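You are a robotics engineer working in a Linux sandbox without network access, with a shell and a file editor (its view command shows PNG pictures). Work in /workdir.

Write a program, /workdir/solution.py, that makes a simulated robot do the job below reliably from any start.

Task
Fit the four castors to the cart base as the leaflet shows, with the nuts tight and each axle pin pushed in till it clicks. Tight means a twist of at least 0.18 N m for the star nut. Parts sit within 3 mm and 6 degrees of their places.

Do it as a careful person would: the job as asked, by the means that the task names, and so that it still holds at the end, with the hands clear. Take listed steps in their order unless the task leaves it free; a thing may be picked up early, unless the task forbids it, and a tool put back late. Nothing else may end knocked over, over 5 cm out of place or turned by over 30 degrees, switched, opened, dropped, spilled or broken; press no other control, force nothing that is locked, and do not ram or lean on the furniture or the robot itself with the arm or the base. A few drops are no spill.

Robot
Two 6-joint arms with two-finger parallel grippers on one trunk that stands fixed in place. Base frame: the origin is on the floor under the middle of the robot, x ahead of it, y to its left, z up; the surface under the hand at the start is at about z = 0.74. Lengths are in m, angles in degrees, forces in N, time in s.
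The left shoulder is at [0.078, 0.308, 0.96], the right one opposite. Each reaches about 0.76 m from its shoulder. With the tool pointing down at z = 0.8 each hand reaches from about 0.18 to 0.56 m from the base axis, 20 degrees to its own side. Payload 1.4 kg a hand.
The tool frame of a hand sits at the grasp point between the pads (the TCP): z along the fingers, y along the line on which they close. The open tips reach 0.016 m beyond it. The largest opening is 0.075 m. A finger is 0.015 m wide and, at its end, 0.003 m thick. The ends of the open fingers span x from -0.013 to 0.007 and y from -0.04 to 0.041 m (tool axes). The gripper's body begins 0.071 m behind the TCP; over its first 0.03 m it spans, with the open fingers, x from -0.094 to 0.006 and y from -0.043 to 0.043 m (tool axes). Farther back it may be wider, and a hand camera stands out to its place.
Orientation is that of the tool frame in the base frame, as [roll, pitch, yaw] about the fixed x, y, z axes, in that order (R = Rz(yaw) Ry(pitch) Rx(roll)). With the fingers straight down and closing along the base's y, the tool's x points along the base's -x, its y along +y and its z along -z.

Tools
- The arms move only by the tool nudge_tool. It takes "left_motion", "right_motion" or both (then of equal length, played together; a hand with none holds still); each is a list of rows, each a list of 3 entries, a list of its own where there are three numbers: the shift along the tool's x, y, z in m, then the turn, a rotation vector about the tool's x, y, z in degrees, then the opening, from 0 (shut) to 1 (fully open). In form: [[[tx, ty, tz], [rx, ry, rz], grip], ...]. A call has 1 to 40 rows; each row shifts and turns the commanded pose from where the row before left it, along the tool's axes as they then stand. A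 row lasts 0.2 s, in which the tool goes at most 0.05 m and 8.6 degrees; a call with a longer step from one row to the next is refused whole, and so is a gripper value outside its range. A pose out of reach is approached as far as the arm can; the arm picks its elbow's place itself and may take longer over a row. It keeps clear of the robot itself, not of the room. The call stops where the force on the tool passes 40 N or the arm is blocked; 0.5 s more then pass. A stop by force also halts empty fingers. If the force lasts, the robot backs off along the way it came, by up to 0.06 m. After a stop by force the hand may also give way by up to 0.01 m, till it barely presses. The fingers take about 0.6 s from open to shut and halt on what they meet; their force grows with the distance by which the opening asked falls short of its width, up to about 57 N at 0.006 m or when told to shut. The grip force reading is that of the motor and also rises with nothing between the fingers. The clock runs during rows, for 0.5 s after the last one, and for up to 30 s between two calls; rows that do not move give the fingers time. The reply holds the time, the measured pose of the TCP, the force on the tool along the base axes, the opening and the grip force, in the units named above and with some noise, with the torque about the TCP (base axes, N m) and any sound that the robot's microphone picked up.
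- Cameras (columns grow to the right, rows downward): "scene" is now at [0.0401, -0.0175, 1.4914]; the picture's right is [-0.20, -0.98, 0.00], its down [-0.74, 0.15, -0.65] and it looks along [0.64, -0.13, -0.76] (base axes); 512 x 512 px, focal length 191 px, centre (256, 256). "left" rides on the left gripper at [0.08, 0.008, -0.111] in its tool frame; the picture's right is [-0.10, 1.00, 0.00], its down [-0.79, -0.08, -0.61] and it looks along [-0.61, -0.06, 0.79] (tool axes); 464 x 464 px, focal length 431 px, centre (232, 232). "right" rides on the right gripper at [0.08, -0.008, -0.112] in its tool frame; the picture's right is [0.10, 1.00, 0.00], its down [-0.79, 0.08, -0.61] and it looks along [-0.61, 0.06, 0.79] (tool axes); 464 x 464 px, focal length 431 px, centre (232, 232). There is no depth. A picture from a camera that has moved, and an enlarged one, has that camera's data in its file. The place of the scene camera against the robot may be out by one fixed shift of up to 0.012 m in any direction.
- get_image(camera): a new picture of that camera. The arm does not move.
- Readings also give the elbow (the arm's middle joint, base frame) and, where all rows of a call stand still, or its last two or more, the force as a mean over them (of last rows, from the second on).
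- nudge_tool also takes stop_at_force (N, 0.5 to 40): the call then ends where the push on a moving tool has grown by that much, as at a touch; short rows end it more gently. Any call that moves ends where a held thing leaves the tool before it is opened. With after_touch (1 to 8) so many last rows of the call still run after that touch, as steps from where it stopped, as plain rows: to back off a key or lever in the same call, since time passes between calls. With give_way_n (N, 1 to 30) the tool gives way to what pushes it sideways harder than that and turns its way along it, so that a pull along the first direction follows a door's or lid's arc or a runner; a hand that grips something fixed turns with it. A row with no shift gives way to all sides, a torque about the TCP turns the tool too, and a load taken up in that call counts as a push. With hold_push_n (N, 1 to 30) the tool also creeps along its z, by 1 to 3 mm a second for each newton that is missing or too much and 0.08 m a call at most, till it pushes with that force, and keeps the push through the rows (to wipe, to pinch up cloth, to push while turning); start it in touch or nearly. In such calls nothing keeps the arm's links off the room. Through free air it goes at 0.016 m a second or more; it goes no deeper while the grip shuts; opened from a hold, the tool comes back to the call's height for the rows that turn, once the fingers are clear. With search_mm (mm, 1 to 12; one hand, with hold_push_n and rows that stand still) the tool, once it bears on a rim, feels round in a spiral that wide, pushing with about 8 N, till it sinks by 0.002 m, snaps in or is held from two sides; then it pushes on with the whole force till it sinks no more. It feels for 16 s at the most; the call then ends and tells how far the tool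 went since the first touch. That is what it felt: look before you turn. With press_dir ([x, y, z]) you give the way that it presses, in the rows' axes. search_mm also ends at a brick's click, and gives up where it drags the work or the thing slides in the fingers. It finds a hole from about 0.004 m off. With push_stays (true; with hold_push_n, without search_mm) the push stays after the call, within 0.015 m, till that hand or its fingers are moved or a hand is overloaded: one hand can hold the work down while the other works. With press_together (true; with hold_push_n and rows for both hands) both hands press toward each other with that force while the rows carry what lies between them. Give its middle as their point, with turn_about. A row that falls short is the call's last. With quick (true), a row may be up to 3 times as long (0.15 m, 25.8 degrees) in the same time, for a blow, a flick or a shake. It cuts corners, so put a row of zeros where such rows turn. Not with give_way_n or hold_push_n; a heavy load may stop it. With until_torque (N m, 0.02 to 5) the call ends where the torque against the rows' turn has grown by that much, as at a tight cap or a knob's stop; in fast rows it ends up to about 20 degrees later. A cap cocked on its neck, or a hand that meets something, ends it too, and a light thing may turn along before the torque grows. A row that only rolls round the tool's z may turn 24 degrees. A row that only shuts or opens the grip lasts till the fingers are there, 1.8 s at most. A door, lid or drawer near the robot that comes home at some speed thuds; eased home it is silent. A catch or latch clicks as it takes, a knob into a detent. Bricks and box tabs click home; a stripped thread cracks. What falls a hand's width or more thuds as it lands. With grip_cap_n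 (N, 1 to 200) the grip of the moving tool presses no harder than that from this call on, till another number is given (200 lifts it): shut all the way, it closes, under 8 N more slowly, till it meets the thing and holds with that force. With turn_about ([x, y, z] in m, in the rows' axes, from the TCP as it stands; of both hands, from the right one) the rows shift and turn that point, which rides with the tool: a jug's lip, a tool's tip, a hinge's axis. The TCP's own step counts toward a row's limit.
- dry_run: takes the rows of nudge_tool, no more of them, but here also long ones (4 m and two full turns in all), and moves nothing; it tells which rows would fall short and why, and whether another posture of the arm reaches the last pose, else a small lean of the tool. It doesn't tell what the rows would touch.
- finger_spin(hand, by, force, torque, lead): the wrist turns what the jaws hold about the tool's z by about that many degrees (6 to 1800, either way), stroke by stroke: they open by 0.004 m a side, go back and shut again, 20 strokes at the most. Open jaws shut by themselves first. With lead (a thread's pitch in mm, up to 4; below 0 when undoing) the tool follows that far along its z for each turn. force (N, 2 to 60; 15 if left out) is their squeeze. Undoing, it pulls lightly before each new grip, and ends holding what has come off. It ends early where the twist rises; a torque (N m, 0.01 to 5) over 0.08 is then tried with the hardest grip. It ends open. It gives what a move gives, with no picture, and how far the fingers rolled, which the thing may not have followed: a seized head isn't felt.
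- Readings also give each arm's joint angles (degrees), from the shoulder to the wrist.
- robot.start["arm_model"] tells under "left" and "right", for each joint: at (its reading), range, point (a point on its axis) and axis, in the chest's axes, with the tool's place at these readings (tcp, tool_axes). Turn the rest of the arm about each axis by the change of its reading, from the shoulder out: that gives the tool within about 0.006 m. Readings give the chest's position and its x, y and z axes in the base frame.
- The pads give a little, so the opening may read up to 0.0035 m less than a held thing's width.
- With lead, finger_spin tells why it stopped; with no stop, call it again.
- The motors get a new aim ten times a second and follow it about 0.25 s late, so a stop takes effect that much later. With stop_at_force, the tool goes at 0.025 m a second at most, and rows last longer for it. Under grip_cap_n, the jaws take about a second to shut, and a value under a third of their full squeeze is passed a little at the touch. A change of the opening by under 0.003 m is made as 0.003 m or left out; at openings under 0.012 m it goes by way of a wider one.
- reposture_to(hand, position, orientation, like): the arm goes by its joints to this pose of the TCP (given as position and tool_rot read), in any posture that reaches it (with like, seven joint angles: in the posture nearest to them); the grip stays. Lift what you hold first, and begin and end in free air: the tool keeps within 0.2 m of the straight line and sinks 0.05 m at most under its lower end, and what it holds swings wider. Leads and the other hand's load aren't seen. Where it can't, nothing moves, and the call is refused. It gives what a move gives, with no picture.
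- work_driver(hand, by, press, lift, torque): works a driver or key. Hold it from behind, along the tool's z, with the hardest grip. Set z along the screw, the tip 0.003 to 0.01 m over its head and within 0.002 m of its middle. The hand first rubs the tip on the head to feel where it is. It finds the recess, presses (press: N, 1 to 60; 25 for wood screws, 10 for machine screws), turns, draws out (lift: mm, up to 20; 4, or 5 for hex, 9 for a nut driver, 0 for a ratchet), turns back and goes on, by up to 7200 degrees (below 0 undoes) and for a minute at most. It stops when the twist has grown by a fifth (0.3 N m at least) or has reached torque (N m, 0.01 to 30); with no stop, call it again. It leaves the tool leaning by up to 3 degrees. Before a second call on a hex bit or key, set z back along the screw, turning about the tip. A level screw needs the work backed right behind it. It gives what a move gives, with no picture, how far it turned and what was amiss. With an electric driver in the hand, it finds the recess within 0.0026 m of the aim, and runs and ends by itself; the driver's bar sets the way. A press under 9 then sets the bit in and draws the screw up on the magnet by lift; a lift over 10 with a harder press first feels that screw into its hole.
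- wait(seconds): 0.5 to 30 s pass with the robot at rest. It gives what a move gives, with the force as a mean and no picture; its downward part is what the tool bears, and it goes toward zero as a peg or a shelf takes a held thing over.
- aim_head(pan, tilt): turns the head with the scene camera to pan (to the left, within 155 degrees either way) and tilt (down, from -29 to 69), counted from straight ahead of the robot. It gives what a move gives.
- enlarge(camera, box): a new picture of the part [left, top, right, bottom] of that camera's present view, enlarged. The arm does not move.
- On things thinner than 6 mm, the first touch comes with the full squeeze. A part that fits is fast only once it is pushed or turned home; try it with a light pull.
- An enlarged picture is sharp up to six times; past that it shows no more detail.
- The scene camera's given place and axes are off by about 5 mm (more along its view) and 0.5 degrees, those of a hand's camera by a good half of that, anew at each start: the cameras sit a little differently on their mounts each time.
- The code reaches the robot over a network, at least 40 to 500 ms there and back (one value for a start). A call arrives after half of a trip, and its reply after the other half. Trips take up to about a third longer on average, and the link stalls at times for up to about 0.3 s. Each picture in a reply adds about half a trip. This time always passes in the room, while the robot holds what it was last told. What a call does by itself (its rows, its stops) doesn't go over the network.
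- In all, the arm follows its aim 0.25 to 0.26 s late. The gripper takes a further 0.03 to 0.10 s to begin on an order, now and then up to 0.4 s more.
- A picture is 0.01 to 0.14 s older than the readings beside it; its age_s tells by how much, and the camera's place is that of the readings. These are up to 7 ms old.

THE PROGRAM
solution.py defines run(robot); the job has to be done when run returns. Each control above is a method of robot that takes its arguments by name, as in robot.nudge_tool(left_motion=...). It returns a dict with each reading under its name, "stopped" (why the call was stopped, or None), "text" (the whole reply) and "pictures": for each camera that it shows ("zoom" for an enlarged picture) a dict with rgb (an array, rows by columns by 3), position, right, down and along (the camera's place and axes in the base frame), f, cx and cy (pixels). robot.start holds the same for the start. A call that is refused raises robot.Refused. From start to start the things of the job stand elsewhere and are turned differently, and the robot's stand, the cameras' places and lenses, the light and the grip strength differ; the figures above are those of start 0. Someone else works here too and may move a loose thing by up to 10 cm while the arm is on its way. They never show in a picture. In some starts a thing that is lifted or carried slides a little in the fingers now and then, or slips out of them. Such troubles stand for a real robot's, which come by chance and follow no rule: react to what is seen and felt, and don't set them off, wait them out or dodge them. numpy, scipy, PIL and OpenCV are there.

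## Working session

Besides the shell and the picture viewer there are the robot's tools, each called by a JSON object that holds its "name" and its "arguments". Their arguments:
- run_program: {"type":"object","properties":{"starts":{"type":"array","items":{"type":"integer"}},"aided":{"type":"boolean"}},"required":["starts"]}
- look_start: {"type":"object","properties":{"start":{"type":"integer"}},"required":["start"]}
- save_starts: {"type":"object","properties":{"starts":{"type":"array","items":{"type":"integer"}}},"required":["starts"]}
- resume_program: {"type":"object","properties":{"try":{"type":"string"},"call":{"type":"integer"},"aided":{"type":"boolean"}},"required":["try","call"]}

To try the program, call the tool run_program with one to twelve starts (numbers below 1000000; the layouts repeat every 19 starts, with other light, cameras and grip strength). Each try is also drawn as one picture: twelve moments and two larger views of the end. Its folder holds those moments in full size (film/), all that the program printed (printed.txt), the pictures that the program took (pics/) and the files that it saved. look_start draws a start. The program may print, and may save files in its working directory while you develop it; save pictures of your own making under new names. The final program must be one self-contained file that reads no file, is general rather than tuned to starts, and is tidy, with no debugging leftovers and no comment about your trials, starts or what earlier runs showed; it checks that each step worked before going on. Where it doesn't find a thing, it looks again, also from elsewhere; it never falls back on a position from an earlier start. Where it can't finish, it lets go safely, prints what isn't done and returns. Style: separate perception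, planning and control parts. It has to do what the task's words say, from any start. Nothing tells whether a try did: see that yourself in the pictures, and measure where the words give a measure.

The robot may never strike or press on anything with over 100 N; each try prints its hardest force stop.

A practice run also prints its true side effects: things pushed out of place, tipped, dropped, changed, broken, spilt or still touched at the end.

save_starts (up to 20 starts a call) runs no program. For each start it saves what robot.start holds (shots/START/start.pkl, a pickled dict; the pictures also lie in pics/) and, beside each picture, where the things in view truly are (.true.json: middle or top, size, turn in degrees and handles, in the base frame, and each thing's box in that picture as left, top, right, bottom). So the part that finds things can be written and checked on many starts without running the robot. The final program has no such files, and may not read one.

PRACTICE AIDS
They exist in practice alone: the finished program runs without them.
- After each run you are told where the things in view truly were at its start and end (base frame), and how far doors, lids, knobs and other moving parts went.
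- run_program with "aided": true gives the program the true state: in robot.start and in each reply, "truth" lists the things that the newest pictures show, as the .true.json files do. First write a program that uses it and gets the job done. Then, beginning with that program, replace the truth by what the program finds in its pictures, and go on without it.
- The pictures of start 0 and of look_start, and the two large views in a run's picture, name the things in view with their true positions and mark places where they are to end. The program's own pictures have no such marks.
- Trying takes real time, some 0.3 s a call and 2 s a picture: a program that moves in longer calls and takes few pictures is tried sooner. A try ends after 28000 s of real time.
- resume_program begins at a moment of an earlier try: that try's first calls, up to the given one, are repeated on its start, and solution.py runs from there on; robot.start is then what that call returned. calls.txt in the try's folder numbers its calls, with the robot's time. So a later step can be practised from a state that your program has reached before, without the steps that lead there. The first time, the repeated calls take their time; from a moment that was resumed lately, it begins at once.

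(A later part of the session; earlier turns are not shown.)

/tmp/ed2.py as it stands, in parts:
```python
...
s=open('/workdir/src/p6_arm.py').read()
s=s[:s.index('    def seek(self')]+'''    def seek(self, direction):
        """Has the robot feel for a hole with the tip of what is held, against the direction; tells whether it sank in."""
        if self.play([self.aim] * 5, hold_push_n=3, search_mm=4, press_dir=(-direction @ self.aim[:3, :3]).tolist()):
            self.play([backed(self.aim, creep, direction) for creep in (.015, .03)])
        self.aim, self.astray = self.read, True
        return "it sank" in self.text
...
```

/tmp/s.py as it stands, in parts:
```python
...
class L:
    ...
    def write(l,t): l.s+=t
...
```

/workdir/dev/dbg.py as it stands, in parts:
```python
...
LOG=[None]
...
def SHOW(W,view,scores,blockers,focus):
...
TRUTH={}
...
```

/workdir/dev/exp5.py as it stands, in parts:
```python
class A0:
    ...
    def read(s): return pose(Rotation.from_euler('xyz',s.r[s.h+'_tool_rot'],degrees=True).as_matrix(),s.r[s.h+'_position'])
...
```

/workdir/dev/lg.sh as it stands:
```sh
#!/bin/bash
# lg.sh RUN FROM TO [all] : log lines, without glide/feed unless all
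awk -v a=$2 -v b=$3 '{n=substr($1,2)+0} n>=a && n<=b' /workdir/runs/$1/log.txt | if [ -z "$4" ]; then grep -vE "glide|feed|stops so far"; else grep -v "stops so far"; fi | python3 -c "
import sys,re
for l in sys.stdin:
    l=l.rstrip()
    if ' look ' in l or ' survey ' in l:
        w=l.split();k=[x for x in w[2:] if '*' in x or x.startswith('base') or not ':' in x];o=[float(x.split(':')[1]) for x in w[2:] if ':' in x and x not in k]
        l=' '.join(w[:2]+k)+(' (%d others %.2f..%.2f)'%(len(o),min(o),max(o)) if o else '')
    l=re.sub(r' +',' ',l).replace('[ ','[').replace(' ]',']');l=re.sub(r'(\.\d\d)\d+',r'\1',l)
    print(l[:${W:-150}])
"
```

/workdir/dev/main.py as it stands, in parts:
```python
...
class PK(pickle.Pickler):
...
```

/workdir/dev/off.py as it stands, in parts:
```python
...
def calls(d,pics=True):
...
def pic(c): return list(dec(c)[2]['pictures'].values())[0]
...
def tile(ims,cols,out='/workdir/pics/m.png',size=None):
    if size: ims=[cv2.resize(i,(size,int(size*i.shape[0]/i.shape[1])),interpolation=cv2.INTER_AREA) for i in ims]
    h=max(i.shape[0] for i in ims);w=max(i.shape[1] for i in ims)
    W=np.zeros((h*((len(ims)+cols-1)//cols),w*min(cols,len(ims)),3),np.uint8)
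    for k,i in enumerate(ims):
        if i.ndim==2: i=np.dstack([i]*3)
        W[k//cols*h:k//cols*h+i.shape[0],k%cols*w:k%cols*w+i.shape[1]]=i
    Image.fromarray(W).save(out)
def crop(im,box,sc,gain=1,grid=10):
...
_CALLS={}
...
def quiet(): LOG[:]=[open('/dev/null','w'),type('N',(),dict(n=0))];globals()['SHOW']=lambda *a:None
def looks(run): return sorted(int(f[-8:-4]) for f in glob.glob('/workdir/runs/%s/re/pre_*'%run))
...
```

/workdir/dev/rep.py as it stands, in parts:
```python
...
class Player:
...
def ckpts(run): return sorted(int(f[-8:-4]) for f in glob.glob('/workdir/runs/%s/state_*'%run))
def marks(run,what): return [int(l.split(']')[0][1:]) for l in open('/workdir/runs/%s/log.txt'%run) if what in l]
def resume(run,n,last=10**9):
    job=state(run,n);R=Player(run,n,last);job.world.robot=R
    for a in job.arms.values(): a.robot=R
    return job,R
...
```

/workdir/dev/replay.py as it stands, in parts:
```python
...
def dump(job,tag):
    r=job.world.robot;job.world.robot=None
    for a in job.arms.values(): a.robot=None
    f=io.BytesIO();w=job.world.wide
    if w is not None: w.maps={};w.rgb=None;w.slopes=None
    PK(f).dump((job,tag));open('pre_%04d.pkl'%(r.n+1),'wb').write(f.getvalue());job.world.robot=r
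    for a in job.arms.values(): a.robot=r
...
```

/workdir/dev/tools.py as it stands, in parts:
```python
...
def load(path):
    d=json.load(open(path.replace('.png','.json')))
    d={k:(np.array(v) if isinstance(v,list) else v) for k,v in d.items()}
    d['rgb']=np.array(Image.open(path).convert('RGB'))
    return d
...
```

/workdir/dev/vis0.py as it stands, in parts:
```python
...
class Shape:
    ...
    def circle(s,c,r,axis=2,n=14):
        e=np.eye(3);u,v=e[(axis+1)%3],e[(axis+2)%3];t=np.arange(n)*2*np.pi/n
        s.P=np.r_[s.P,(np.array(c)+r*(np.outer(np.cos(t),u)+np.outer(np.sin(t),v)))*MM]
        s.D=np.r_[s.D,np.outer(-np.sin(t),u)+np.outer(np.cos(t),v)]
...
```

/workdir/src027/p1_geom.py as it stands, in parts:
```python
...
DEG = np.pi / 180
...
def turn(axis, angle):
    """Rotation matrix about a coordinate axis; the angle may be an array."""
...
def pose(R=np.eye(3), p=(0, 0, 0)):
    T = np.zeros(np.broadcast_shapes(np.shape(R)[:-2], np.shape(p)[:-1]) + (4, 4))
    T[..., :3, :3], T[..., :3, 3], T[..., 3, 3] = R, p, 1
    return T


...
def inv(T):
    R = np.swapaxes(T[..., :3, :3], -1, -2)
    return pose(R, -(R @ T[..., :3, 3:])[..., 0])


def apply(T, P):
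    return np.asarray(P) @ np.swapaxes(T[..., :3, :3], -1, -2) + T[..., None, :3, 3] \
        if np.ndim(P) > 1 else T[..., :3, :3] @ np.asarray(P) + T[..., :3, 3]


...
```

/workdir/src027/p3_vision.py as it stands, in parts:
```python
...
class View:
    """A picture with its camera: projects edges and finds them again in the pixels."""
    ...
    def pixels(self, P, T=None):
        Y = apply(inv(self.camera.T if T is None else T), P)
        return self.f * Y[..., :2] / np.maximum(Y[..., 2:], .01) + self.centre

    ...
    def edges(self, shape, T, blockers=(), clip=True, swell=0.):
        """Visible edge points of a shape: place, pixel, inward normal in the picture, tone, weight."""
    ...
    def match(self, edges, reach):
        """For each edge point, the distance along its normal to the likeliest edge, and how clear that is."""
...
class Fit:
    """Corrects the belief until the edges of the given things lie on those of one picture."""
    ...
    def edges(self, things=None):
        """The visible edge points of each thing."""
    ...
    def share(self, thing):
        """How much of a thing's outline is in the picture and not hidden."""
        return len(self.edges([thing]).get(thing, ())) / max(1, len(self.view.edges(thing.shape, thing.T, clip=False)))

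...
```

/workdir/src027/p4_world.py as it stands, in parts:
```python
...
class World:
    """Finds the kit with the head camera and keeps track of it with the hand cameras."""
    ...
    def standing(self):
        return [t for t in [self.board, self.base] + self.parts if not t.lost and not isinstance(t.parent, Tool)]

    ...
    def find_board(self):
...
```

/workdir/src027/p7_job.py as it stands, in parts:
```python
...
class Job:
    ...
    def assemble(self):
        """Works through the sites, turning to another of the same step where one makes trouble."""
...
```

```bash
cd /workdir && W=150 dev/lg.sh 027_start133 1085 1136 | head -40; cat dev/rep.py; cat dev/dbg.py
```

```text
[1085] end True turned 179 twist 0.03 u6 1.56 [2.77 -0.35 0.94 0.58 -0.79 0.]
[1088] look nut*:0.63 (4 others 0.50..0.87)
[1088] nut height 0.8 seen [0.01 -0.03 0.77]
[1089] stroke 11 gap 23.8 [1.32 -0.02 0.3 0.12 -0.04 -0.01]
[1090] end True turned 179 twist 0.06 u6 1.14 [2.06 0.57 0.09 0.6 -0.61 -0.]
[1093] stroke 12 gap 23.8 [1.32 -0.11 0.21 0.11 -0.18 0.36]
[1094] HEARD stopped in row 5 (right hand): the torque grew by the amount asked; the commanded pose is now the measured one ['stopped in row 5 (right 
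[1094] end False turned 25 twist -0.05 u6 0.00 [1.5 0.22 0.59 -0. 0.02 -0.]
[1095] wrench 0.28 u [-0.05 -0.15 0.23 -0.63 0.12 2.22]
[1096] wrench 0.35 u [0.02 -0.31 0.46 -1.05 0.14 3.23]
[1097] wrench 0.4 u [-0. -0.46 0.68 -1.3 0.17 3.26]
[1098] wrench 0.4 u [-0.07 -0.51 0.79 -1.45 0.19 3.3]
[1099] wrench 0.49 u [-0.01 -0.54 0.83 -1.56 0.2 3.67]
[1103] look base:0.64 nut*:0.64 (5 others 0.64..0.80)
[1103] nut height 0.2 seen [-0.05 -0.05 0.45]
[1103] ===== nut (-1, 1) [0.34 -0.03]
[1105] look nut*:0.58 (4 others 0.64..0.72)
[1105] grab nut [0.7 -0.32 0.75] inf None []
[1105] grab nut [0.7 -0.32 0.75] 16.7 ('right', 54, 0.02) [11.11 1. 3. 4.]
[1105] grab wheel [0.64 -0.29 0.77] 2.0 ('right', 26, 0.05) [0.73 0. 6.5 0.]
[1108] look wheel*:0.69 (3 others 0.66..0.69)
[1108] hover change [-0.01 0.35 -0.01 -0. 0. -0.26]
[1113] look wheel*:0.67 (3 others 0.60..0.75)
[1117] gripped wheel gap 52.7 short -0.8
[1119] look wheel*:0.59 (3 others 0.59..0.76)
[1119] held wheel 0.59 gap 52.7 vs grip [-0.65 0.02 -0.71 38.86 0. 80.45]
[1119] unload 0.1 [0.42 -0.09 0.8] 1.77 [-0.41 0. -0.91]
[1122] look wheel*:0.61 base:0.85 (5 others 0.57..0.84)
[1135] adopt wheel 1 0 [0.63 0.22 0.17 0.16 0.]
[1135] look base:0.78 wheel*:0.63 (8 others 0.51..0.84)
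[1135] grab nut [0.7 -0.32 0.75] 16.8 ('right', 54, 0.02) [10.71 1. 3. 4.]
"""import after off.py: Player(run,n) feeds recorded replies from call n+1 on"""
class Done(BaseException): pass
class Player:
    Refused=Exception
    def __init__(s,run,n,last=10**9):
        if run not in _CALLS: _CALLS.clear();_CALLS[run]=calls(run,False)
        s.C=_CALLS[run];s.n=n;s.last=last;s.start=dec(s.C[0])[2]
    def next(s,name):
        s.n+=1
        if s.n>=len(s.C) or s.n>s.last or s.C[s.n][0]!=name: raise Done()
        r=dict(s.C[s.n][2]);TRUTH['t']=r.get('truth') or TRUTH.get('t')
        if r.get('pictures'): r['pictures']={a:dict(b) for a,b in r['pictures'].items()};dec((0,0,r))
        return r
    def __getattr__(s,name): return lambda **k: s.next(name)
def ckpts(run): return sorted(int(f[-8:-4]) for f in glob.glob('/workdir/runs/%s/state_*'%run))
def marks(run,what): return [int(l.split(']')[0][1:]) for l in open('/workdir/runs/%s/log.txt'%run) if what in l]
def resume(run,n,last=10**9):
    job=state(run,n);R=Player(run,n,last);job.world.robot=R
    for a in job.arms.values(): a.robot=R
    return job,R
def terr(t):
    c=[np.array(x['centre'])-t.middle for x in TRUTH['t'] if x['name']==TNAMES[t.kind]]
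    return min(c,key=np.linalg.norm)/MM if c else np.full(3,np.nan)


# ---- development only
import os
LOG=[None]
def DEBUG(*a):
    if LOG[0] is None: print(*a)
    else: print('[%d]'%LOG[1].n,*a,file=LOG[0],flush=True)
def SHOW(W,view,scores,blockers,focus):
    DEBUG('look',' '.join('%s%s:%.2f'%(t.kind,'*'*(t is focus),s) for t,s in scores.items()))
    if LOG[0] is None: return
    found=Fit(view,[b for b in blockers if b.kind not in('cradle','rest') and not b.lost],blockers).edges()
    im=cv2.resize(np.clip(view.rgb*1.4,0,255).astype(np.uint8),None,fx=1.5,fy=1.5,interpolation=cv2.INTER_CUBIC)[:560]
    for t,e in found.items():
        for u,v in (e[:,3:5]*1.5).astype(int): im[max(0,v-1):v+1,max(0,u-1):u+1]=(255,0,255) if t is focus or t.parent in W.tools.values() else (0,255,255)
    os.makedirs('fits',exist_ok=True);cv2.imwrite('fits/%04d.jpg'%LOG[1].n,im[...,::-1],[1,88])

def HEARD(r):
    t=[l for l in r['text'].split('\n') if not l.startswith(('time:','left_','right_','chest','head pan','left joints','right joints','stops so far'))]
    if t or r['stopped']: DEBUG('HEARD',r['stopped'],t)

TRUTH={}
TNAMES=dict(base='cart base',pad='bumper pad',fork='castor fork',wheel='castor wheel',pin='axle pin',nut='star nut')
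def TRUE(part,site):
    "true middle of the part from the true middle of what carries its site, less the believed one (base axes, mm)"
    tr=TRUTH.get('t')
    if not tr: return ''
    def err(t):
        c=[x for x in tr if x['name']==TNAMES[t.kind]]
        if not c: return np.full(3,np.nan)
        e=[np.array(x['centre'])-t.middle for x in c];return min(e,key=np.linalg.norm)
    return 'true-belief %s'%np.round((err(part)-err(site.parent))/MM,1)
```

```bash
cd /workdir && sed -n 60,100p dev/off.py; cat > dev/t41.py <<'E'
exec(open('/workdir/dev/off.py').read());exec(open('/workdir/dev/rep.py').read())
run='027_start133'
job,R=resume(run,1103,1157);W=job.world
ov=World.vacant;seen=[]
def vac(s,t,T):
    r=ov(s,t,T)
    if R.n==1157: seen.append((r,apply(inv(s.board.T)@T,t.shape.centre)))
    return r
World.vacant=vac
ow=World.weigh;res=[]
def wg(s,view,thing,T,*a):
    r=ow(s,view,thing,T,*a)
    if R.n==1157: res.append((r[0],view,r[1]))
    return r
World.weigh=wg
LOG[:]=[open('/dev/null','w'),R];SHOW=lambda *a:0
try: job.assemble()
except Done: pass
res.sort(key=lambda r:-r[0])
for sc,v,T in res[:3]: print(sc,T[:3,3],apply(inv(W.board.T),T[:3,3]),ov(W,W.parts[-1],T),W.leaflet)
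v=res[0][1];u,w=v.pixels(res[0][2][:3,3]).astype(int)
print(u,w,v.rgb.shape)
tile([np.clip(v.rgb*1.5,0,255).astype(np.uint8)],1)
print([t for t in TRUTH['t'] if t['name']=='star nut'])
E
python3 dev/t41.py | cut -c1-600
```

```text
    def get_image(s,camera): return dec(s.queue.pop(0))[2]
    def enlarge(s,camera,box):
        if box[2]-box[0]>150:
            p=dict(pic(s.C[4]));l,t,r,b=box;k=512/(r-l)
            p.update(rgb=cv2.resize(p['rgb'][t:b,l:r],(512,512),interpolation=cv2.INTER_CUBIC),f=p['f']*k,cx=(p['cx']-l)*k,cy=(p['cy']-t)*k)
            return {'pictures':{'zoom':p}}
        s.n=getattr(s,'n',-1)+1;return dec(s.C[5+s.n%4])[2]
def state(run,n):
    src=open('/workdir/dev/main.py').read().split('def run(')[0];exec(src,globals())
    return upgrade(restore('/workdir/runs/%s/state_%04d.pkl'%(run,n),None))
def topview(W,box,sc=2,out=None):
    t=Terrain(W);(i,j),(k,m)=t.cells(np.array([box[:2],box[2:]]));h=np.clip((t.heights[i:k,j:m]-.735)/.05,0,1)[::-1,::-1]
    return cv2.resize(cv2.applyColorMap((h*255).astype(np.uint8),cv2.COLORMAP_VIRIDIS)[...,::-1],None,fx=sc,fy=sc,interpolation=cv2.INTER_NEAREST)
_CALLS={}
def pre(run,n):
    """job, arm, sought just before call n (a look), with the robot set to give that picture"""
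    if 'UP_' not in globals(): exec(open('/workdir/dev/main.py').read().split('def run(')[0],globals())
    job,tag=UP_(open('/workdir/runs/%s/re/pre_%04d.pkl'%(run,n),'rb')).load()
    if run not in _CALLS: _CALLS.clear();_CALLS[run]=calls(run,False)
    C=_CALLS[run];it=iter(C[n:])
    def give(**k):
        c=next(it);r=dict(c[2]);r['pictures']={a:dict(b) for a,b in r['pictures'].items()};return dec((0,0,r))[2]
    job.world.robot=type('R',(),dict(get_image=staticmethod(give),enlarge=staticmethod(give)))
    return (upgrade(job),*(tag or (None,None)))
def quiet(): LOG[:]=[open('/dev/null','w'),type('N',(),dict(n=0))];globals()['SHOW']=lambda *a:None
def looks(run): return sorted(int(f[-8:-4]) for f in glob.glob('/workdir/runs/%s/re/pre_*'%run))
def upgrade(job):
    W=job.world
    if not hasattr(W,'leads'):
        W.leads={};W.mirages=[]
        for p in W.parts: p.misses=0
    if not hasattr(W,'leaflet'):
        W.leaflet=0.;job.effort=Counter();job.setback=Trouble('x')
        for a in job.arms.values(): a.astray=False
        for s in W.sites: s.checked=False;s.under=next((u for u in W.sites if u.corner==s.corner and u.kind==dict(fork='pad',nut='fork').get(s.kind)),None)
    if hasattr(W,'preview'): return job
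    fr=[W.board,W.base,W.head]+W.parts+W.holders+list(W.cameras.values())+[f for v in W.fingers.values() for f in v]
    for f in fr:
        if f is None: continue
        f.swell=W.belief.claim(1);f.cache=(None,None);f.sighted=False;W.belief.reset(f.swell,Frame.SWELL.get(f.kind,0))
    W.preview=View(dict(f=431.,cx=232.,cy=232.,rgb=np.zeros((464,464,3),np.uint8)),Frame(W.belief),near=True)
0.6521955133374598 [0.42 0.54 0.75] [-0.08  0.61  0.01] False -0.08799999999999975
0.6359585783798257 [0.41 0.53 0.76] [-0.08  0.61  0.01] False -0.08799999999999975
0.5925311609526873 [0.42 0.54 0.75] [-0.08  0.61  0.01] False -0.08799999999999975
-15 334 (512, 512, 3)
[{'name': 'star nut', 'centre': [0.5, -0.167, 0.795], 'size': [0.028, 0.025, 0.016], 'yaw': -45.0, 'tilt': 0, 'foot_top_z': [0.787, 0.803]}, {'name': 'star nut', 'centre': [0.5, -0.033, 0.795], 'size': [0.028, 0.025, 0.016], 'yaw': 61.0, 'tilt': 0, 'foot_top_z': [0.787, 0.803]}]
```

View /workdir/pics/m.png

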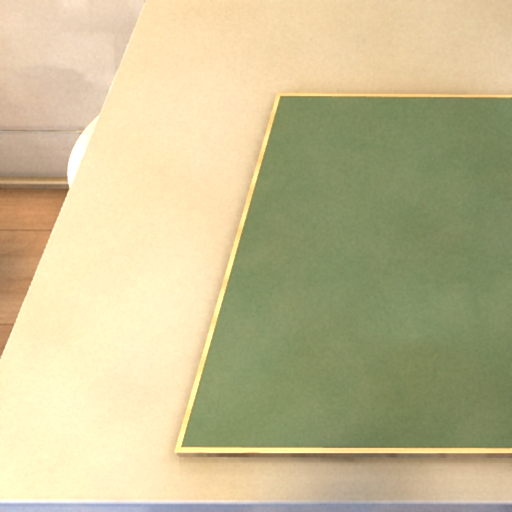

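```bash
cd /workdir && cat > dev/t41.py <<'E'
exec(open('/workdir/dev/off.py').read())
C=calls('027_start133',False)
ims=[]
for n in (8,9,1156,1157):
    print(n,C[n][0]);ims.append(pic(C[n])['rgb'])
for n in (1105,1138,1143,1152): ims.append(cv2.resize(cv2.imread('runs/027_start133/fits/%04d.jpg'%n)[...,::-1],(512,412)))
tile(ims,4,size=330)
for n in (0,9,1105,1138,1143,1152,1157): print(n,[(t['centre'],t['tilt']) for t in C[n][2].get('truth',[]) if t['name']=='star nut'])
E
python3 dev/t41.py | cut -c1-600
```

```text
8 enlarge
9 enlarge
1156 enlarge
1157 enlarge
0 [([0.465, -0.471, 0.757], 0)]
9 [([0.465, -0.471, 0.757], 0), ([0.539, -0.462, 0.757], 0)]
1105 [([0.5, -0.167, 0.795], 0), ([0.5, -0.033, 0.795], 0)]
1138 [([0.5, -0.167, 0.795], 0), ([0.5, -0.033, 0.795], 0)]
1143 [([0.5, -0.167, 0.795], 0), ([0.5, -0.033, 0.795], 0)]
1152 [([0.5, -0.167, 0.795], 0), ([0.5, -0.033, 0.795], 0)]
1157 [([0.5, -0.167, 0.795], 0), ([0.5, -0.033, 0.795], 0)]
```

View /workdir/pics/m.png

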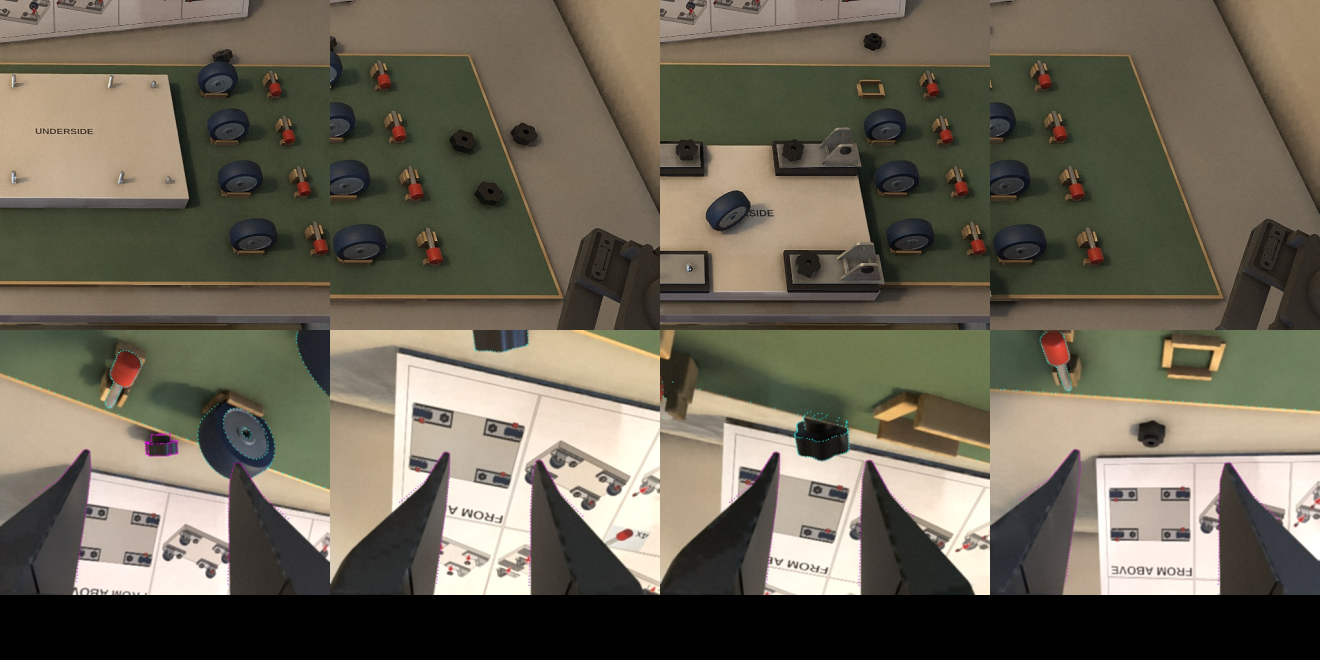

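```bash
cd /workdir && cat src/p2_shapes.py | sed -n 1,135p; ls shots | tr '\n' ' '
```

```text
# ---------------------------------------------------------------- models of the kit (drawn in mm)

ANY, DARK, RED, BLUE, GLOSSY = range(5)   # how a surface stands out from what lies behind it


def block(xs, ys, zs):
    return np.array([(x, y, z) for x in xs for y in ys for z in zs], float)


def lathe(profile, axis=2, centre=(0, 0, 0), sides=24):
    """Corners of a turned body; the profile lists (radius, place along the axis)."""
    a = np.arange(sides) * 2 * np.pi / sides
    rings = [np.c_[r * np.cos(a), r * np.sin(a), np.full(sides, h)] for r, h in profile]
    return np.roll(np.concatenate(rings), axis + 1, 1) + centre


class Solid:
    def __init__(self, corners):
        self.hull = ConvexHull(np.asarray(corners, float) * MM)
        self.corners = self.hull.points[self.hull.vertices]
        self.planes = np.unique(self.hull.equations.round(7), axis=0)
        self.centre = (self.corners.min(0) + self.corners.max(0)) / 2
        self.radius = np.linalg.norm(self.corners - self.centre, axis=1).max()

    def depth(self, P):
        return -(P @ self.planes[:, :3].T + self.planes[:, 3]).max(1)

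    def hides(self, eye, P, margin):
        """Which sight lines from the eye to the points P pass through the solid, grown by the margin."""
        a = self.planes[:, :3] @ eye + self.planes[:, 3] - margin
        b = P @ self.planes[:, :3].T + self.planes[:, 3] - margin
        t = a / np.where(a == b, 1e-12, a - b)
        enter = np.where(a > 0, np.where(b >= 0, 2, t), 0).max(1)
        return enter < np.where((a <= 0) & (b > 0), t, 1).min(1)


class Shape:
    """Convex solids, with points on their edges: place, direction, both face normals, tone, crease weight."""

    def __init__(self):
        self.solids, self.rows, self.owner = [], [], []

    def solid(self, corners, tone=ANY, step=2.5, crease=.5):
        solid = Solid(corners)
        hull, due = solid.hull, .5
        for i, face in enumerate(hull.simplices if tone is not None else []):
            for k, j in enumerate(hull.neighbors[i]):
                n, m = hull.equations[i, :3], hull.equations[j, :3]
                if j < i or n @ m > .99999:
                    continue
                a, b = hull.points[np.delete(face, k)]
                length = np.linalg.norm(b - a)
                count, due = divmod(due + length / (step * MM), 1)
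                for s in (np.arange(count) + .5) / max(count, 1):
                    self.rows.append(np.r_[a + s * (b - a), (b - a) / length, n, m, tone, crease * (n @ m < .8)])
                    self.owner.append(len(self.solids))
        self.solids.append(solid)
        return self

    def ring(self, centre, radius, axis, facing=1, count=12, weight=1.):
        """The rim of a hole or of a patch of colour on a flat face."""
        normal = np.eye(3)[axis] * facing
        for spoke in lathe([(1, 0)], axis, sides=count):
            self.rows.append(np.r_[(centre + radius * spoke) * MM, np.cross(normal, spoke), normal, normal, ANY, weight])
            self.owner.append(-1)
        return self

    def glossy_top(self):
        """Marks the rim of the top face, which is black from afar but may shine from near by."""
        for row in self.rows:
            row[12] = GLOSSY if max(row[8], row[11]) > .9 else row[12]
        return self

    def done(self, keep=None):
        rows, owner = np.reshape(self.rows, (-1, 14)), np.array(self.owner)
        for i, solid in enumerate(self.solids):
            free = (owner == i) | (owner < 0) | (solid.depth(rows[:, :3]) < -.05 * MM)
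            rows, owner = rows[free], owner[free]
        self.rows = rows[keep(rows[:, :3] / MM)] if keep else rows
        corners = np.concatenate([s.corners for s in self.solids])
        self.corners = corners[ConvexHull(corners).vertices]
        self.centre = (corners.min(0) + corners.max(0)) / 2
        self.radius = np.linalg.norm(corners - self.centre, axis=1).max()
        return self

    def outline(self, eye):
        """Edge points that face the eye: place, direction, inward direction, tone and weight."""
        P, D, n, m = self.rows[:, :12].reshape(-1, 4, 3).transpose(1, 0, 2)
        front, other = ((eye - P) * n).sum(1) > 0, ((eye - P) * m).sum(1) > 0
        rim = front != other
        weight = np.where(rim, 1, front * self.rows[:, 13])
        rows = np.c_[P, D, -n - m, self.rows[:, 12] * rim, weight][weight > 0]
        for solid in self.solids:
            rows = rows[~solid.hides(eye, rows[:, :3], -.15 * MM)]
        return rows


BOARD_HALF, BOARD_THICK = np.array([.1764, .4415]), .009
BASE_HALF, BASE_TOP = np.array([.102, .152]), .0255
STUD, PEG = np.array([78, 67]), np.array([78, 127])
STUD_TOP, PEG_TOP = 49, 37
PAD_THICK, PLATE_THICK = 8, 3.8
FORK_HOLES, AXLE = (-35, 25), np.array([25, 0, 35])
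CHEEK, CATCH = 14.1, 17.3
PIN_HEAD, PIN_SHAFT = 13.3, 27.2
STEPS = ("pad", "fork", "nut", "wheel", "pin")


def bevelled(x, y, bottom, top, bevel):
    return np.r_[block((-x, x), (-y, y), (bottom + bevel, top - bevel)),
                 block((bevel - x, x - bevel), (bevel - y, y - bevel), (bottom, top))]


def board_shape():
    x, y = BOARD_HALF / MM
    return (Shape().solid(block((-x, x), (-y, y), (-9, -4)), step=10, crease=0)
            .solid(block((5.5 - x, x - 5.5), (5.5 - y, y - 5.5), (-.5, 0)), step=10, crease=1)
            .done(lambda P: np.abs(P[:, 2] + .3) > .25))


def base_shape():
    top = BASE_TOP / MM
    shape = Shape().solid(bevelled(*BASE_HALF / MM, 0, top, 1), step=6, crease=0)
    for corner in block((1, -1), (1, -1), (0,)):
        for place, height, tip in ((STUD, STUD_TOP, 1.75), (PEG, PEG_TOP, 2.25)):
            shape.solid(lathe([(2.9, top), (2.9, height - 2), (tip, height)], 2, np.r_[place, 0] * corner, 16), step=2, crease=0)
    return shape.done()


def pad_shape():
    shape = Shape().solid(bevelled(52, 25, 0, PAD_THICK, .75), DARK, 3, 0)
    for x in (-30, 30):
        shape.ring((x, 0, PAD_THICK), 3.75, 2)
0 1 10 11 12 13 14 15 16 17 18 2 3 4 5 6 7 8 9 
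```

```bash
cd /workdir && cat > dev/t42.py <<'E'
exec(open('/workdir/dev/off.py').read())
runs={}
for d in sorted(glob.glob('runs/0*/calls.pkl')):
    r=d.split('/')[1]
    if r[:3] in ('026','027','020','019','018','022'):
        s=int(r.split('start')[1]);runs[s%19]=r
print(runs)
def first(run,n=10):
    f=open('runs/%s/calls.pkl'%run,'rb');return [pickle.load(f) for _ in range(n)]
ims=[]
for k in sorted(runs):
    try: C=first(runs[k])
    except Exception as e: print(k,e);continue
    c=[c for c in C if c[0]=='enlarge']
    if not c: continue
    p=pic(c[0]);im=p['rgb'][20:250,100:410].copy();im=np.clip(im*(150/np.percentile(im,80)),0,255).astype(np.uint8)
    cv2.putText(im,str(k),(5,15),0,.5,(255,255,0));ims.append(im)
tile(ims,5,size=260)
E
python3 dev/t42.py
```

```text
{0: '027_start133', 18: '027_start132', 5: '026_start119', 10: '027_start124', 9: '027_start123', 13: '027_start127', 14: '027_start128', 16: '027_start130', 17: '027_start131', 2: '026_start116', 4: '026_start118', 8: '027_start122', 11: '027_start125', 12: '027_start126', 15: '027_start129'}
```

View /workdir/pics/m.png

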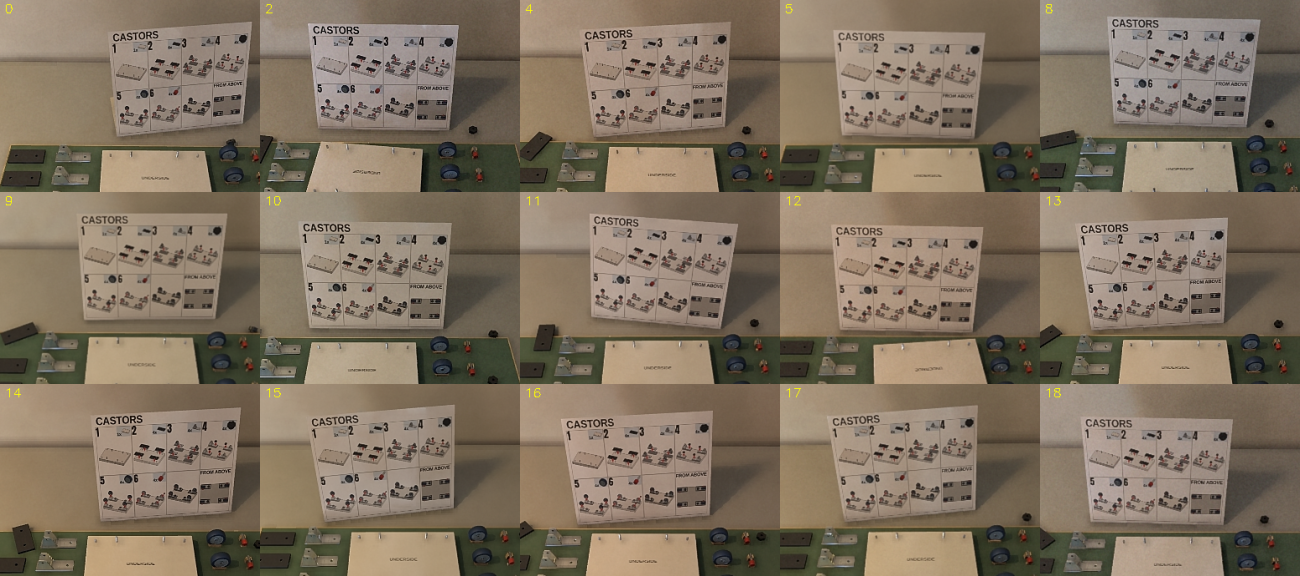

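```bash
cd /workdir && sed -n 135,260p src/p2_shapes.py | grep -n -A12 "^SHAPES\|^SYMMETRY\|def likenesses\|def nearest_like" | head -70; cat > dev/t42.py <<'E'
exec(open('/workdir/dev/off.py').read())
def first(run,n=10):
    f=open('runs/%s/calls.pkl'%run,'rb');return [pickle.load(f) for _ in range(n)]
ims=[]
for r in ('026_start116','027_start127'):
    c=[c for c in first(r) if c[0]=='enlarge'];p=pic(c[0]);ims.append(crop(p['rgb'],(140,30,360,200),3,1.5))
tile(ims,2)
E
python3 dev/t42.py
```

```text
62:SHAPES = dict(board=board_shape(), base=base_shape(), pad=pad_shape(), fork=fork_shape(), nut=nut_shape(),
63-              wheel=wheel_shape(), pin=pin_shape(), cradle=cradle_shape(), rest=rest_shape())
64-
65-HALF_TURNS = {axis: pose(turn(axis, np.pi)) for axis in "xyz"}
66:SYMMETRY = dict(   # the half turns that leave a thing as it is, and the axis about which any turn serves as well
67-    board=("z", None), base=("z", None), pad=("z", None), fork=("", None), nut=("", "z"), wheel=("z", "y"), pin=("", "x"))
68-
69-
70:def likenesses(kind, steps=24):
71-    flips, axis = SYMMETRY[kind]
72-    spins = pose(turn(axis, np.arange(steps) * 2 * np.pi / steps)) if axis else np.eye(4)[None]
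73-    return np.concatenate([spins] + [HALF_TURNS[flip] @ spins for flip in flips])
74-
75-
76:def nearest_like(kind, goal, T):
77-    """Of the poses that serve as well as the goal, the one that is turned least from T."""
78-    flips, axis = SYMMETRY[kind]
79-    options = [goal] + [goal @ HALF_TURNS[flip] for flip in flips]
80-    if axis:
81-        j, k = ("xyz".index(axis) + np.array([1, 2])) % 3
82-        offsets = [inv(G) @ T for G in options]
83-        options = [G @ pose(turn(axis, np.arctan2(D[k, j] - D[j, k], D[j, j] + D[k, k]))) for G, D in zip(options, offsets)]
84-    return max(options, key=lambda G: np.trace(G[:3, :3].T @ T[:3, :3]))
85-
86-
87-def alike(kind, A, B):
88-    """Whether a plan for a thing at one pose still serves with the thing at the other."""
```

View /workdir/pics/m.png

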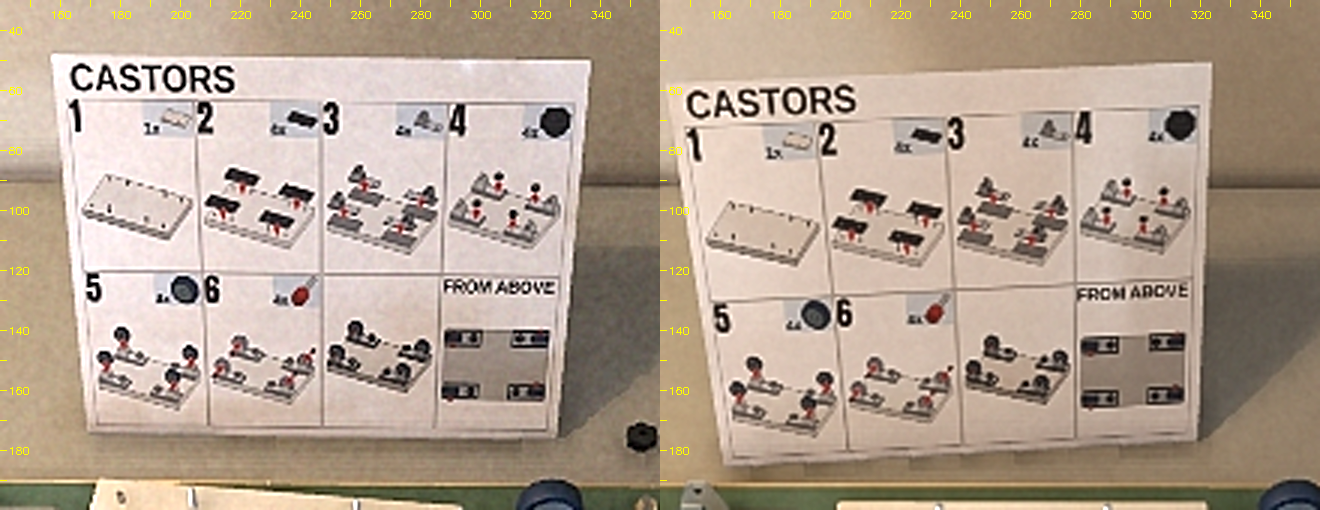

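```bash
cd /workdir && cat > dev/t43.py <<'E'
exec(open('/workdir/dev/off.py').read());exec(open('/workdir/dev/rep.py').read())
from scipy.optimize import least_squares
def first(run,n=10):
    f=open('runs/%s/calls.pkl'%run,'rb');return [pickle.load(f) for _ in range(n)]
obs={'026_start116':[(157,48.3),(337,50),(325.7,176),(169.3,174.7)],'027_start127':[(141.7,58),(324,50.7),(319.3,177),(161.3,185.7)]}
V=[];quiet()
for r in obs:
    C=first(r);_CALLS.clear();_CALLS[r]=C
    R=Player(r,0);job=Job(R);W=job.world;R.n=[i for i,c in enumerate(C) if c[0]=='aim_head'][0]-1
    W.find_board();p=pic([c for c in C if c[0]=='enlarge'][0]);V.append((View(p,W.head),W.board.T))
def corners(w,h,lean,x,y,a,B):
    P=np.array([(h*np.sin(lean),w/2,h*np.cos(lean)),(h*np.sin(lean),-w/2,h*np.cos(lean)),(0,-w/2,0),(0,w/2,0)])
    return apply(B@pose(turn('z',a),(x,y,-.009)),P)
def f(p): return np.concatenate([(v.pixels(corners(*p[:3],*p[3+3*k:6+3*k],B))-o).ravel() for k,((v,B),o) in enumerate(zip(V,obs.values()))])
s=least_squares(f,[.4,.3,.3,.22,0,0,.22,0,0]);np.set_printoptions(precision=4);print(s.x,s.x[2]/DEG,s.fun)
E
python3 dev/t43.py
```

```text
[ 0.4247  0.3042  0.5227  0.2394 -0.0301 -0.0016  0.2194  0.0513  0.08  ] 29.946709079774607 [ 0.0827  0.1283 -0.0926 -0.0633 -0.0276  0.0788  0.0387 -0.0858 -0.0186 -0.0842  0.15    0.0132 -0.0432 -0.1192 -0.1046  0.1334]
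```

```bash
cd /workdir && cat > dev/t41.py <<'E'
exec(open('/workdir/dev/off.py').read());exec(open('/workdir/dev/rep.py').read())
run='027_start126';N=699
job,R=resume(run,672,N);W=job.world
ow=World.weigh;res=[]
def wg(s,view,thing,T,blockers,*a):
    r=ow(s,view,thing,T,blockers,*a)
    if R.n==N:
        thing.lost=False;f=Fit(view,[thing],blockers);res.append((r[0],view,r[1],T,f.share(thing),len(f.edges().get(thing,()))));thing.lost=True
    return r
World.weigh=wg
LOG[:]=[open('/dev/null','w'),R];SHOW=lambda *a:0
try: job.assemble()
except Done: pass
res.sort(key=lambda r:-r[0])
for sc,v,T,T0,sh,n in res[:8]: print('%.2f'%sc,T[:3,3],T0[:3,3],T[2,:3],'share %.2f'%sh,n)
print(W.cameras['left'].T[:3,3])
E
python3 dev/t41.py | cut -c1-600
```

```text
0.62 [0.34 0.01 0.81] [0.34 0.01 0.81] [ 0.63  0.   -0.78] share 0.50 115
0.52 [ 0.39 -0.01  0.77] [ 0.39 -0.01  0.77] [-0.  0.  1.] share 1.00 276
0.52 [ 0.39 -0.01  0.77] [ 0.39 -0.01  0.77] [-0.  0.  1.] share 1.00 276
0.52 [ 0.39 -0.01  0.77] [ 0.39 -0.01  0.77] [-0.  0.  1.] share 1.00 276
0.52 [ 0.39 -0.01  0.77] [ 0.39 -0.01  0.77] [-0.  0.  1.] share 1.00 276
0.44 [ 0.39 -0.01  0.77] [ 0.39 -0.01  0.77] [-0.  0.  1.] share 1.00 276
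0.44 [ 0.34 -0.02  0.77] [ 0.34 -0.02  0.77] [-0. -0.  1.] share 0.78 203
0.44 [ 0.39 -0.01  0.77] [ 0.39 -0.01  0.77] [-0.  0.  1.] share 1.00 276
[ 0.3  -0.03  0.94]
```

```bash
cd /workdir && cat >> dev/t41.py <<'E'
sc,v,T,*_=res[0]
P=[p for p in W.parts if p.kind=='fork' and abs(p.T[2,3]-T[2,3])<.003][0]
bl=W.standing()+W.holders+W.fingers['left']
e=Fit(v,[P],bl).edges()[P];d,c=v.match(e,2)
im=cv2.resize(np.clip(v.rgb*1.4,0,255).astype(np.uint8),None,fx=2,fy=2)
for (u,w),h in zip(e[:,3:5]*2,c*np.exp(-.5*(d/.8)**2)): cv2.circle(im,(int(u),int(w)),2,(0,255,0) if h>.4 else (255,0,0),-1)
print(len(e),e[:,3:5].round()[::6].tolist());tile([im[:730]],1,size=700)
E
python3 dev/t41.py | tail -1| cut -c1-600
```

```text
100 [[401.0, 4.0], [387.0, 45.0], [376.0, 77.0], [368.0, 103.0], [360.0, 124.0], [248.0, 7.0], [253.0, 49.0], [257.0, 81.0], [260.0, 107.0], [262.0, 128.0], [265.0, 146.0], [266.0, 161.0], [252.0, 43.0], [256.0, 75.0], [259.0, 101.0], [262.0, 122.0], [264.0, 140.0]]
```

View /workdir/pics/m.png

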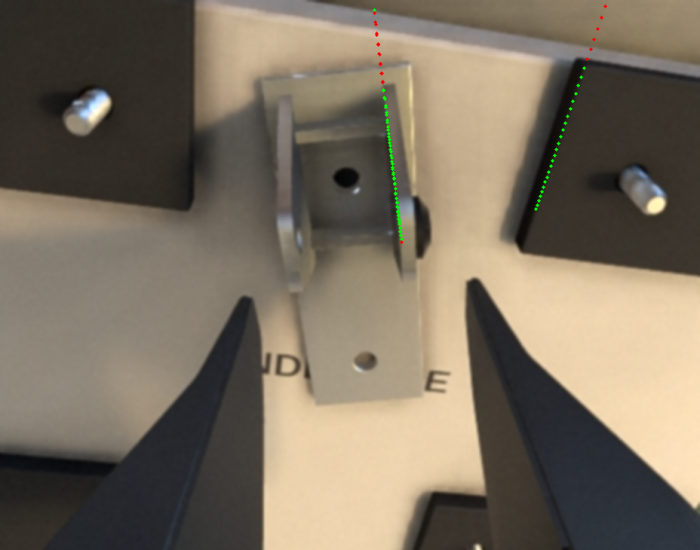

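```bash
cd /workdir && df -h /workdir | tail -1 && grep -c adopt runs/027_*/log.txt | tr '\n' ' ' && cat > dev/harvest.py <<'E'
"""replays runs with the source they ran with; saves the state before each look or survey that searched"""
import os,sys
exec(open('/workdir/dev/off.py').read());exec(open('/workdir/dev/rep.py').read())
exec(open('/workdir/dev/main.py').read().split('def run(')[0])
SHOW=lambda *a:0
ol,osv=World.look,World.survey;J=[None]
def save(W,tag,n):
    job=J[0];r=W.robot;W.robot=None
    for a in job.arms.values(): a.robot=None
    f=io.BytesIO();keep=W.wide.rgb,W.preview.rgb;W.wide.rgb=W.preview.rgb=None;W.wide.maps={};W.wide.slopes=None
    PK(f).dump((job,tag));W.wide.rgb,W.preview.rgb=keep
    open('/workdir/runs/%s/re/pre_%04d.pkl'%(RUN,n),'wb').write(f.getvalue())
    W.robot=r
    for a in job.arms.values(): a.robot=r
def look(W,hand,gap,sought=None):
    if W.robot.n+1 in EV: save(W,(J[0].arms[hand],sought),W.robot.n+1)
    return ol(W,hand,gap,sought)
def survey(W):
    if W.robot.n+4 in EV and W.wide: save(W,None,W.robot.n+1)
    return osv(W)
World.look,World.survey=look,survey
for RUN in sys.argv[1:]:
    os.makedirs('runs/%s/re'%RUN,exist_ok=True);t0=time.time()
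    EV=set(marks(RUN,'adopt'));cks=ckpts(RUN)
    for a,b in zip(cks,cks[1:]+[10**6]):
        ev=[n for n in EV if a<n<=b]
        if not ev: continue
        job,R=resume(RUN,a,max(ev));J[0]=job;LOG[:]=[open('/dev/null','w'),R]
        try: job.assemble()
        except (Done,Trouble): pass
        if R.n<max(ev): print(RUN,'diverged',a,R.n,max(ev),flush=True)
    print(RUN,len(EV),len(looks(RUN)),'%.0f s'%(time.time()-t0),flush=True)
E
export SRC=src027 OMP_NUM_THREADS=1 OPENBLAS_NUM_THREADS=1
nohup python3 dev/harvest.py 027_start126 027_start130 027_start122 027_start124 027_start128 027_start132 > /tmp/h1.log 2>&1 &
nohup python3 dev/harvest.py 027_start133 027_start127 027_start123 027_start125 027_start129 027_start131 > /tmp/h2.log 2>&1 &
sleep 1; W=170 dev/lg.sh 027_start125 1512 1665 | head -90
```

```text
/dev/vda        252G  8.9G   73G  11% /
runs/027_start122/log.txt:11 runs/027_start123/log.txt:14 runs/027_start124/log.txt:20 runs/027_start125/log.txt:13 runs/027_start126/log.txt:43 runs/027_start127/log.txt:18 runs/027_start128/log.txt:22 runs/027_start129/log.txt:9 runs/027_start130/log.txt:25 runs/027_start131/log.txt:8 runs/027_start132/log.txt:8 runs/027_start133/log.txt:68 [1512] HEARD None ['heard: snap']
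[1512] squeezed gap 45.4 True
[1514] ===== pin (-1, 1) [0.34 0.12]
[1514] pick pin [0.65 -0.33 0.76] (-1, 1) start 0.4 total 1.6 right grip 5 30 0
[1517] look pin*:0.66 (1 others 0.85..0.85)
[1517] hover change [-0.5 -0.11 -0. 0. -0. -0.33]
[1522] look pin*:0.56 (1 others 0.84..0.84)
[1526] gripped pin gap 15.7 short -3.8
[1528] TROUBLE the fingers did not get hold of the pin
[1528] pick pin [0.65 -0.33 0.76] (-1, 1) start 0.5 total 1.8 right grip 6 40 0
[1531] look pin*:0.63 (1 others 0.85..0.85)
[1531] hover change [-0.15 -0.86 -0.01 -0. -0.03 0.54]
[1536] look (2 others 0.53..0.81)
[1540] gripped pin gap 12.4 short 0.5
[1542] look pin*:0.64 (1 others 0.83..0.83)
[1542] held pin 0.64 gap 12.4 vs grip [-0.64 0.11 -0.91 -0.24 0.04 -0.29]
[1542] drop pin 0.8 0 [0.33 0.12]
[1545] look base*:0.38 (12 others 0.28..0.87)
[1546] HEARD None ["right hand out of reach, approached as far as the arm can: row 2 (row 2: the arm would meet the robot's body; short by 0.01 m and 0.0 degrees)"]
[1547] HEARD None ["right hand out of reach, approached as far as the arm can: row 1 (row 1: the arm would meet the robot's body; short by 0.01 m and 1.0 degrees)"]
[1547] TROUBLE the hand was stopped as it came near
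[1548] look pin*:0.63 base:0.37 (11 others 0.08..0.86)
[1548] held pin 0.63 gap 12.4 vs grip [-0.65 0.09 -0.88 -0.07 -0.14 -0.08]
[1548] drop pin 0.8 0 [0.33 0.12]
[1549] resumed [0.11 0.17 -0.19 0.01 0.12 0.12]
[1551] look base*:0.37 (12 others 0.15..0.86)
[1552] HEARD None ["right hand out of reach, approached as far as the arm can: row 2 (row 2: the arm would meet the robot's body; short by 0.00 m and 0.0 degrees)"]
[1553] HEARD None ["right hand out of reach, approached as far as the arm can: row 1 (row 1: the arm would meet the robot's body; short by 0.00 m and 0.0 degrees)"]
[1553] TROUBLE the hand was stopped as it came near
[1554] look pin*:0.65 base:0.37 (11 others 0.17..0.84)
[1554] held pin 0.65 gap 12.4 vs grip [-0.69 0.05 -0.83 0.03 -0.2 0.04]
[1554] drop pin 0.8 0 [0.33 0.12]
[1555] resumed [0.12 0.19 -0.17 0.11 0.16 0.16]
[1557] look base*:0.38 (12 others 0.20..0.85)
[1558] HEARD None ["right hand out of reach, approached as far as the arm can: row 1 (row 1: the arm would meet the robot's body; short by 0.00 m and 0.0 degrees)"]
[1559] HEARD None ["right hand out of reach, approached as far as the arm can: row 1 (row 1: the arm would meet the robot's body; short by 0.01 m and 0.0 degrees)"]
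[1559] TROUBLE the hand was stopped as it came near
[1560] look pin*:0.60 base:0.37 (11 others 0.12..0.85)
[1560] held pin 0.60 gap 12.5 vs grip [-0.71 0.02 -0.82 0.11 -0.26 0.13]
[1560] drop pin 0.8 0 [0.33 0.12]
[1561] resumed [0.1 0.18 -0.11 0.08 0.12 0.11]
[1563] look base*:0.37 (12 others 0.06..0.86)
[1564] HEARD None ["right hand out of reach, approached as far as the arm can: row 2 (row 2: the arm would meet the robot's body; short by 0.00 m and 0.0 degrees)"]
[1565] HEARD None ["right hand out of reach, approached as far as the arm can: row 1 (row 1: the arm would meet the robot's body; short by 0.01 m and 0.0 degrees)"]
[1565] TROUBLE the hand was stopped as it came near
[1566] look pin*:0.64 base:0.38 (10 others 0.07..0.87)
[1566] held pin 0.64 gap 12.5 vs grip [-0.75 0.03 -0.81 0.06 -0.28 0.07]
[1566] drop pin 0.8 0 [0.33 0.12]
[1567] resumed [0.03 0.14 -0.11 0.05 0.04 0.07]
[1569] look base*:0.38 (12 others 0.07..0.85)
[1570] HEARD None ["right hand out of reach, approached as far as the arm can: row 1 (row 1: the arm would meet the robot's body; short by 0.00 m and 0.0 degrees)"]
[1571] HEARD None ["right hand out of reach, approached as far as the arm can: row 1 (row 1: the arm would meet the robot's body; short by 0.01 m and 0.0 degrees)"]
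[1571] TROUBLE the hand was stopped as it came near
[1572] look pin*:0.67 base:0.36 (9 others 0.10..0.85)
[1572] held pin 0.67 gap 12.5 vs grip [-0.77 0.04 -0.73 0.06 -0.32 0.08]
[1572] drop pin 0.8 0 [0.33 0.12]
[1573] resumed [0.03 0.11 -0.09 -0.04 0.08 0.06]
[1575] look base*:0.36 (12 others 0.10..0.86)
[1576] HEARD None ["right hand out of reach, approached as far as the arm can: row 2 (row 2: the arm would meet the robot's body; short by 0.00 m and 0.0 degrees)"]
[1577] HEARD None ["right hand out of reach, approached as far as the arm can: row 1 (row 1: the arm would meet the robot's body; short by 0.01 m and 0.0 degrees)"]
[1577] TROUBLE the hand was stopped as it came near
[1578] look pin*:0.59 base:0.38 (9 others 0.05..0.86)
[1578] held pin 0.59 gap 12.5 vs grip [-0.8 0.05 -0.73 0.07 -0.31 0.08]
[1578] drop pin 0.8 0 [0.33 0.12]
[1579] resumed [0.1 0.14 -0.15 0.19 0.14 0.15]
[1581] look base*:0.37 (12 others 0.08..0.86)
[1582] HEARD None ["right hand out of reach, approached as far as the arm can: row 2 (row 2: the arm would meet the robot's body; short by 0.00 m and 0.0 degrees)"]
[1583] HEARD None ["right hand out of reach, approached as far as the arm can: row 1 (row 1: the arm would meet the robot's body; short by 0.01 m and 0.0 degrees)"]
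[1583] TROUBLE the hand was stopped as it came near
[1584] look pin*:0.50 base:0.35 (11 others 0.07..0.86)
[1584] held pin 0.50 gap 12.5 vs grip [-0.84 0.04 -0.66 0.06 -0.33 0.07]
[1584] drop pin 0.8 0 [0.33 0.12]
[1585] resumed [0.07 0.04 -0.1 0.13 0.11 0.12]
[1587] look base*:0.37 (12 others 0.04..0.85)
[1588] HEARD None ["right hand out of reach, approached as far as the arm can: row 2 (row 2: the arm would meet the robot's body; short by 0.00 m and 1.0 degrees)"]
[1589] HEARD None ["right hand out of reach, approached as far as the arm can: row 1 (row 1: the arm would meet the robot's body; short by 0.01 m and 0.0 degrees)"]
[1589] TROUBLE the hand was stopped as it came near
[1590] look pin*:0.45 base:0.38 (11 others 0.03..0.86)
[1590] held pin 0.45 gap 12.4 vs grip [-0.85 0.03 -0.59 0.06 -0.38 0.07]
[1590] drop pin 0.8 0 [0.33 0.12]
[1591] resumed [0.03 0.15 -0.12 0.12 0.1 0.12]
[1593] look base*:0.38 (12 others 0.03..0.86)
[1594] HEARD None ["right hand out of reach, approached as far as the arm can: row 2 (row 2: the arm would meet the robot's body; short by 0.00 m and 0.0 degrees)"]
[1595] HEARD None ["right hand out of reach, approached as far as the arm can: row 1 (row 1: the arm would meet the robot's body; short by 0.01 m and 0.0 degrees)"]
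[1595] TROUBLE the hand was stopped as it came near
[1596] look pin*:0.24 base:0.37 (11 others 0.03..0.85)
[1596] held pin 0.24 gap 12.4 vs grip [-0.82 0.02 -0.56 0.06 -0.42 0.08]
[1596] unload 0.0 [0.42 -0.05 0.78] 2.42 [-0.67 0. -0.74]
[1598] resumed [-0.02 -0. 0.22 -0.28 -0.01 0.02]
[1600] look pin*:0.58 (11 others 0.10..0.83)
```

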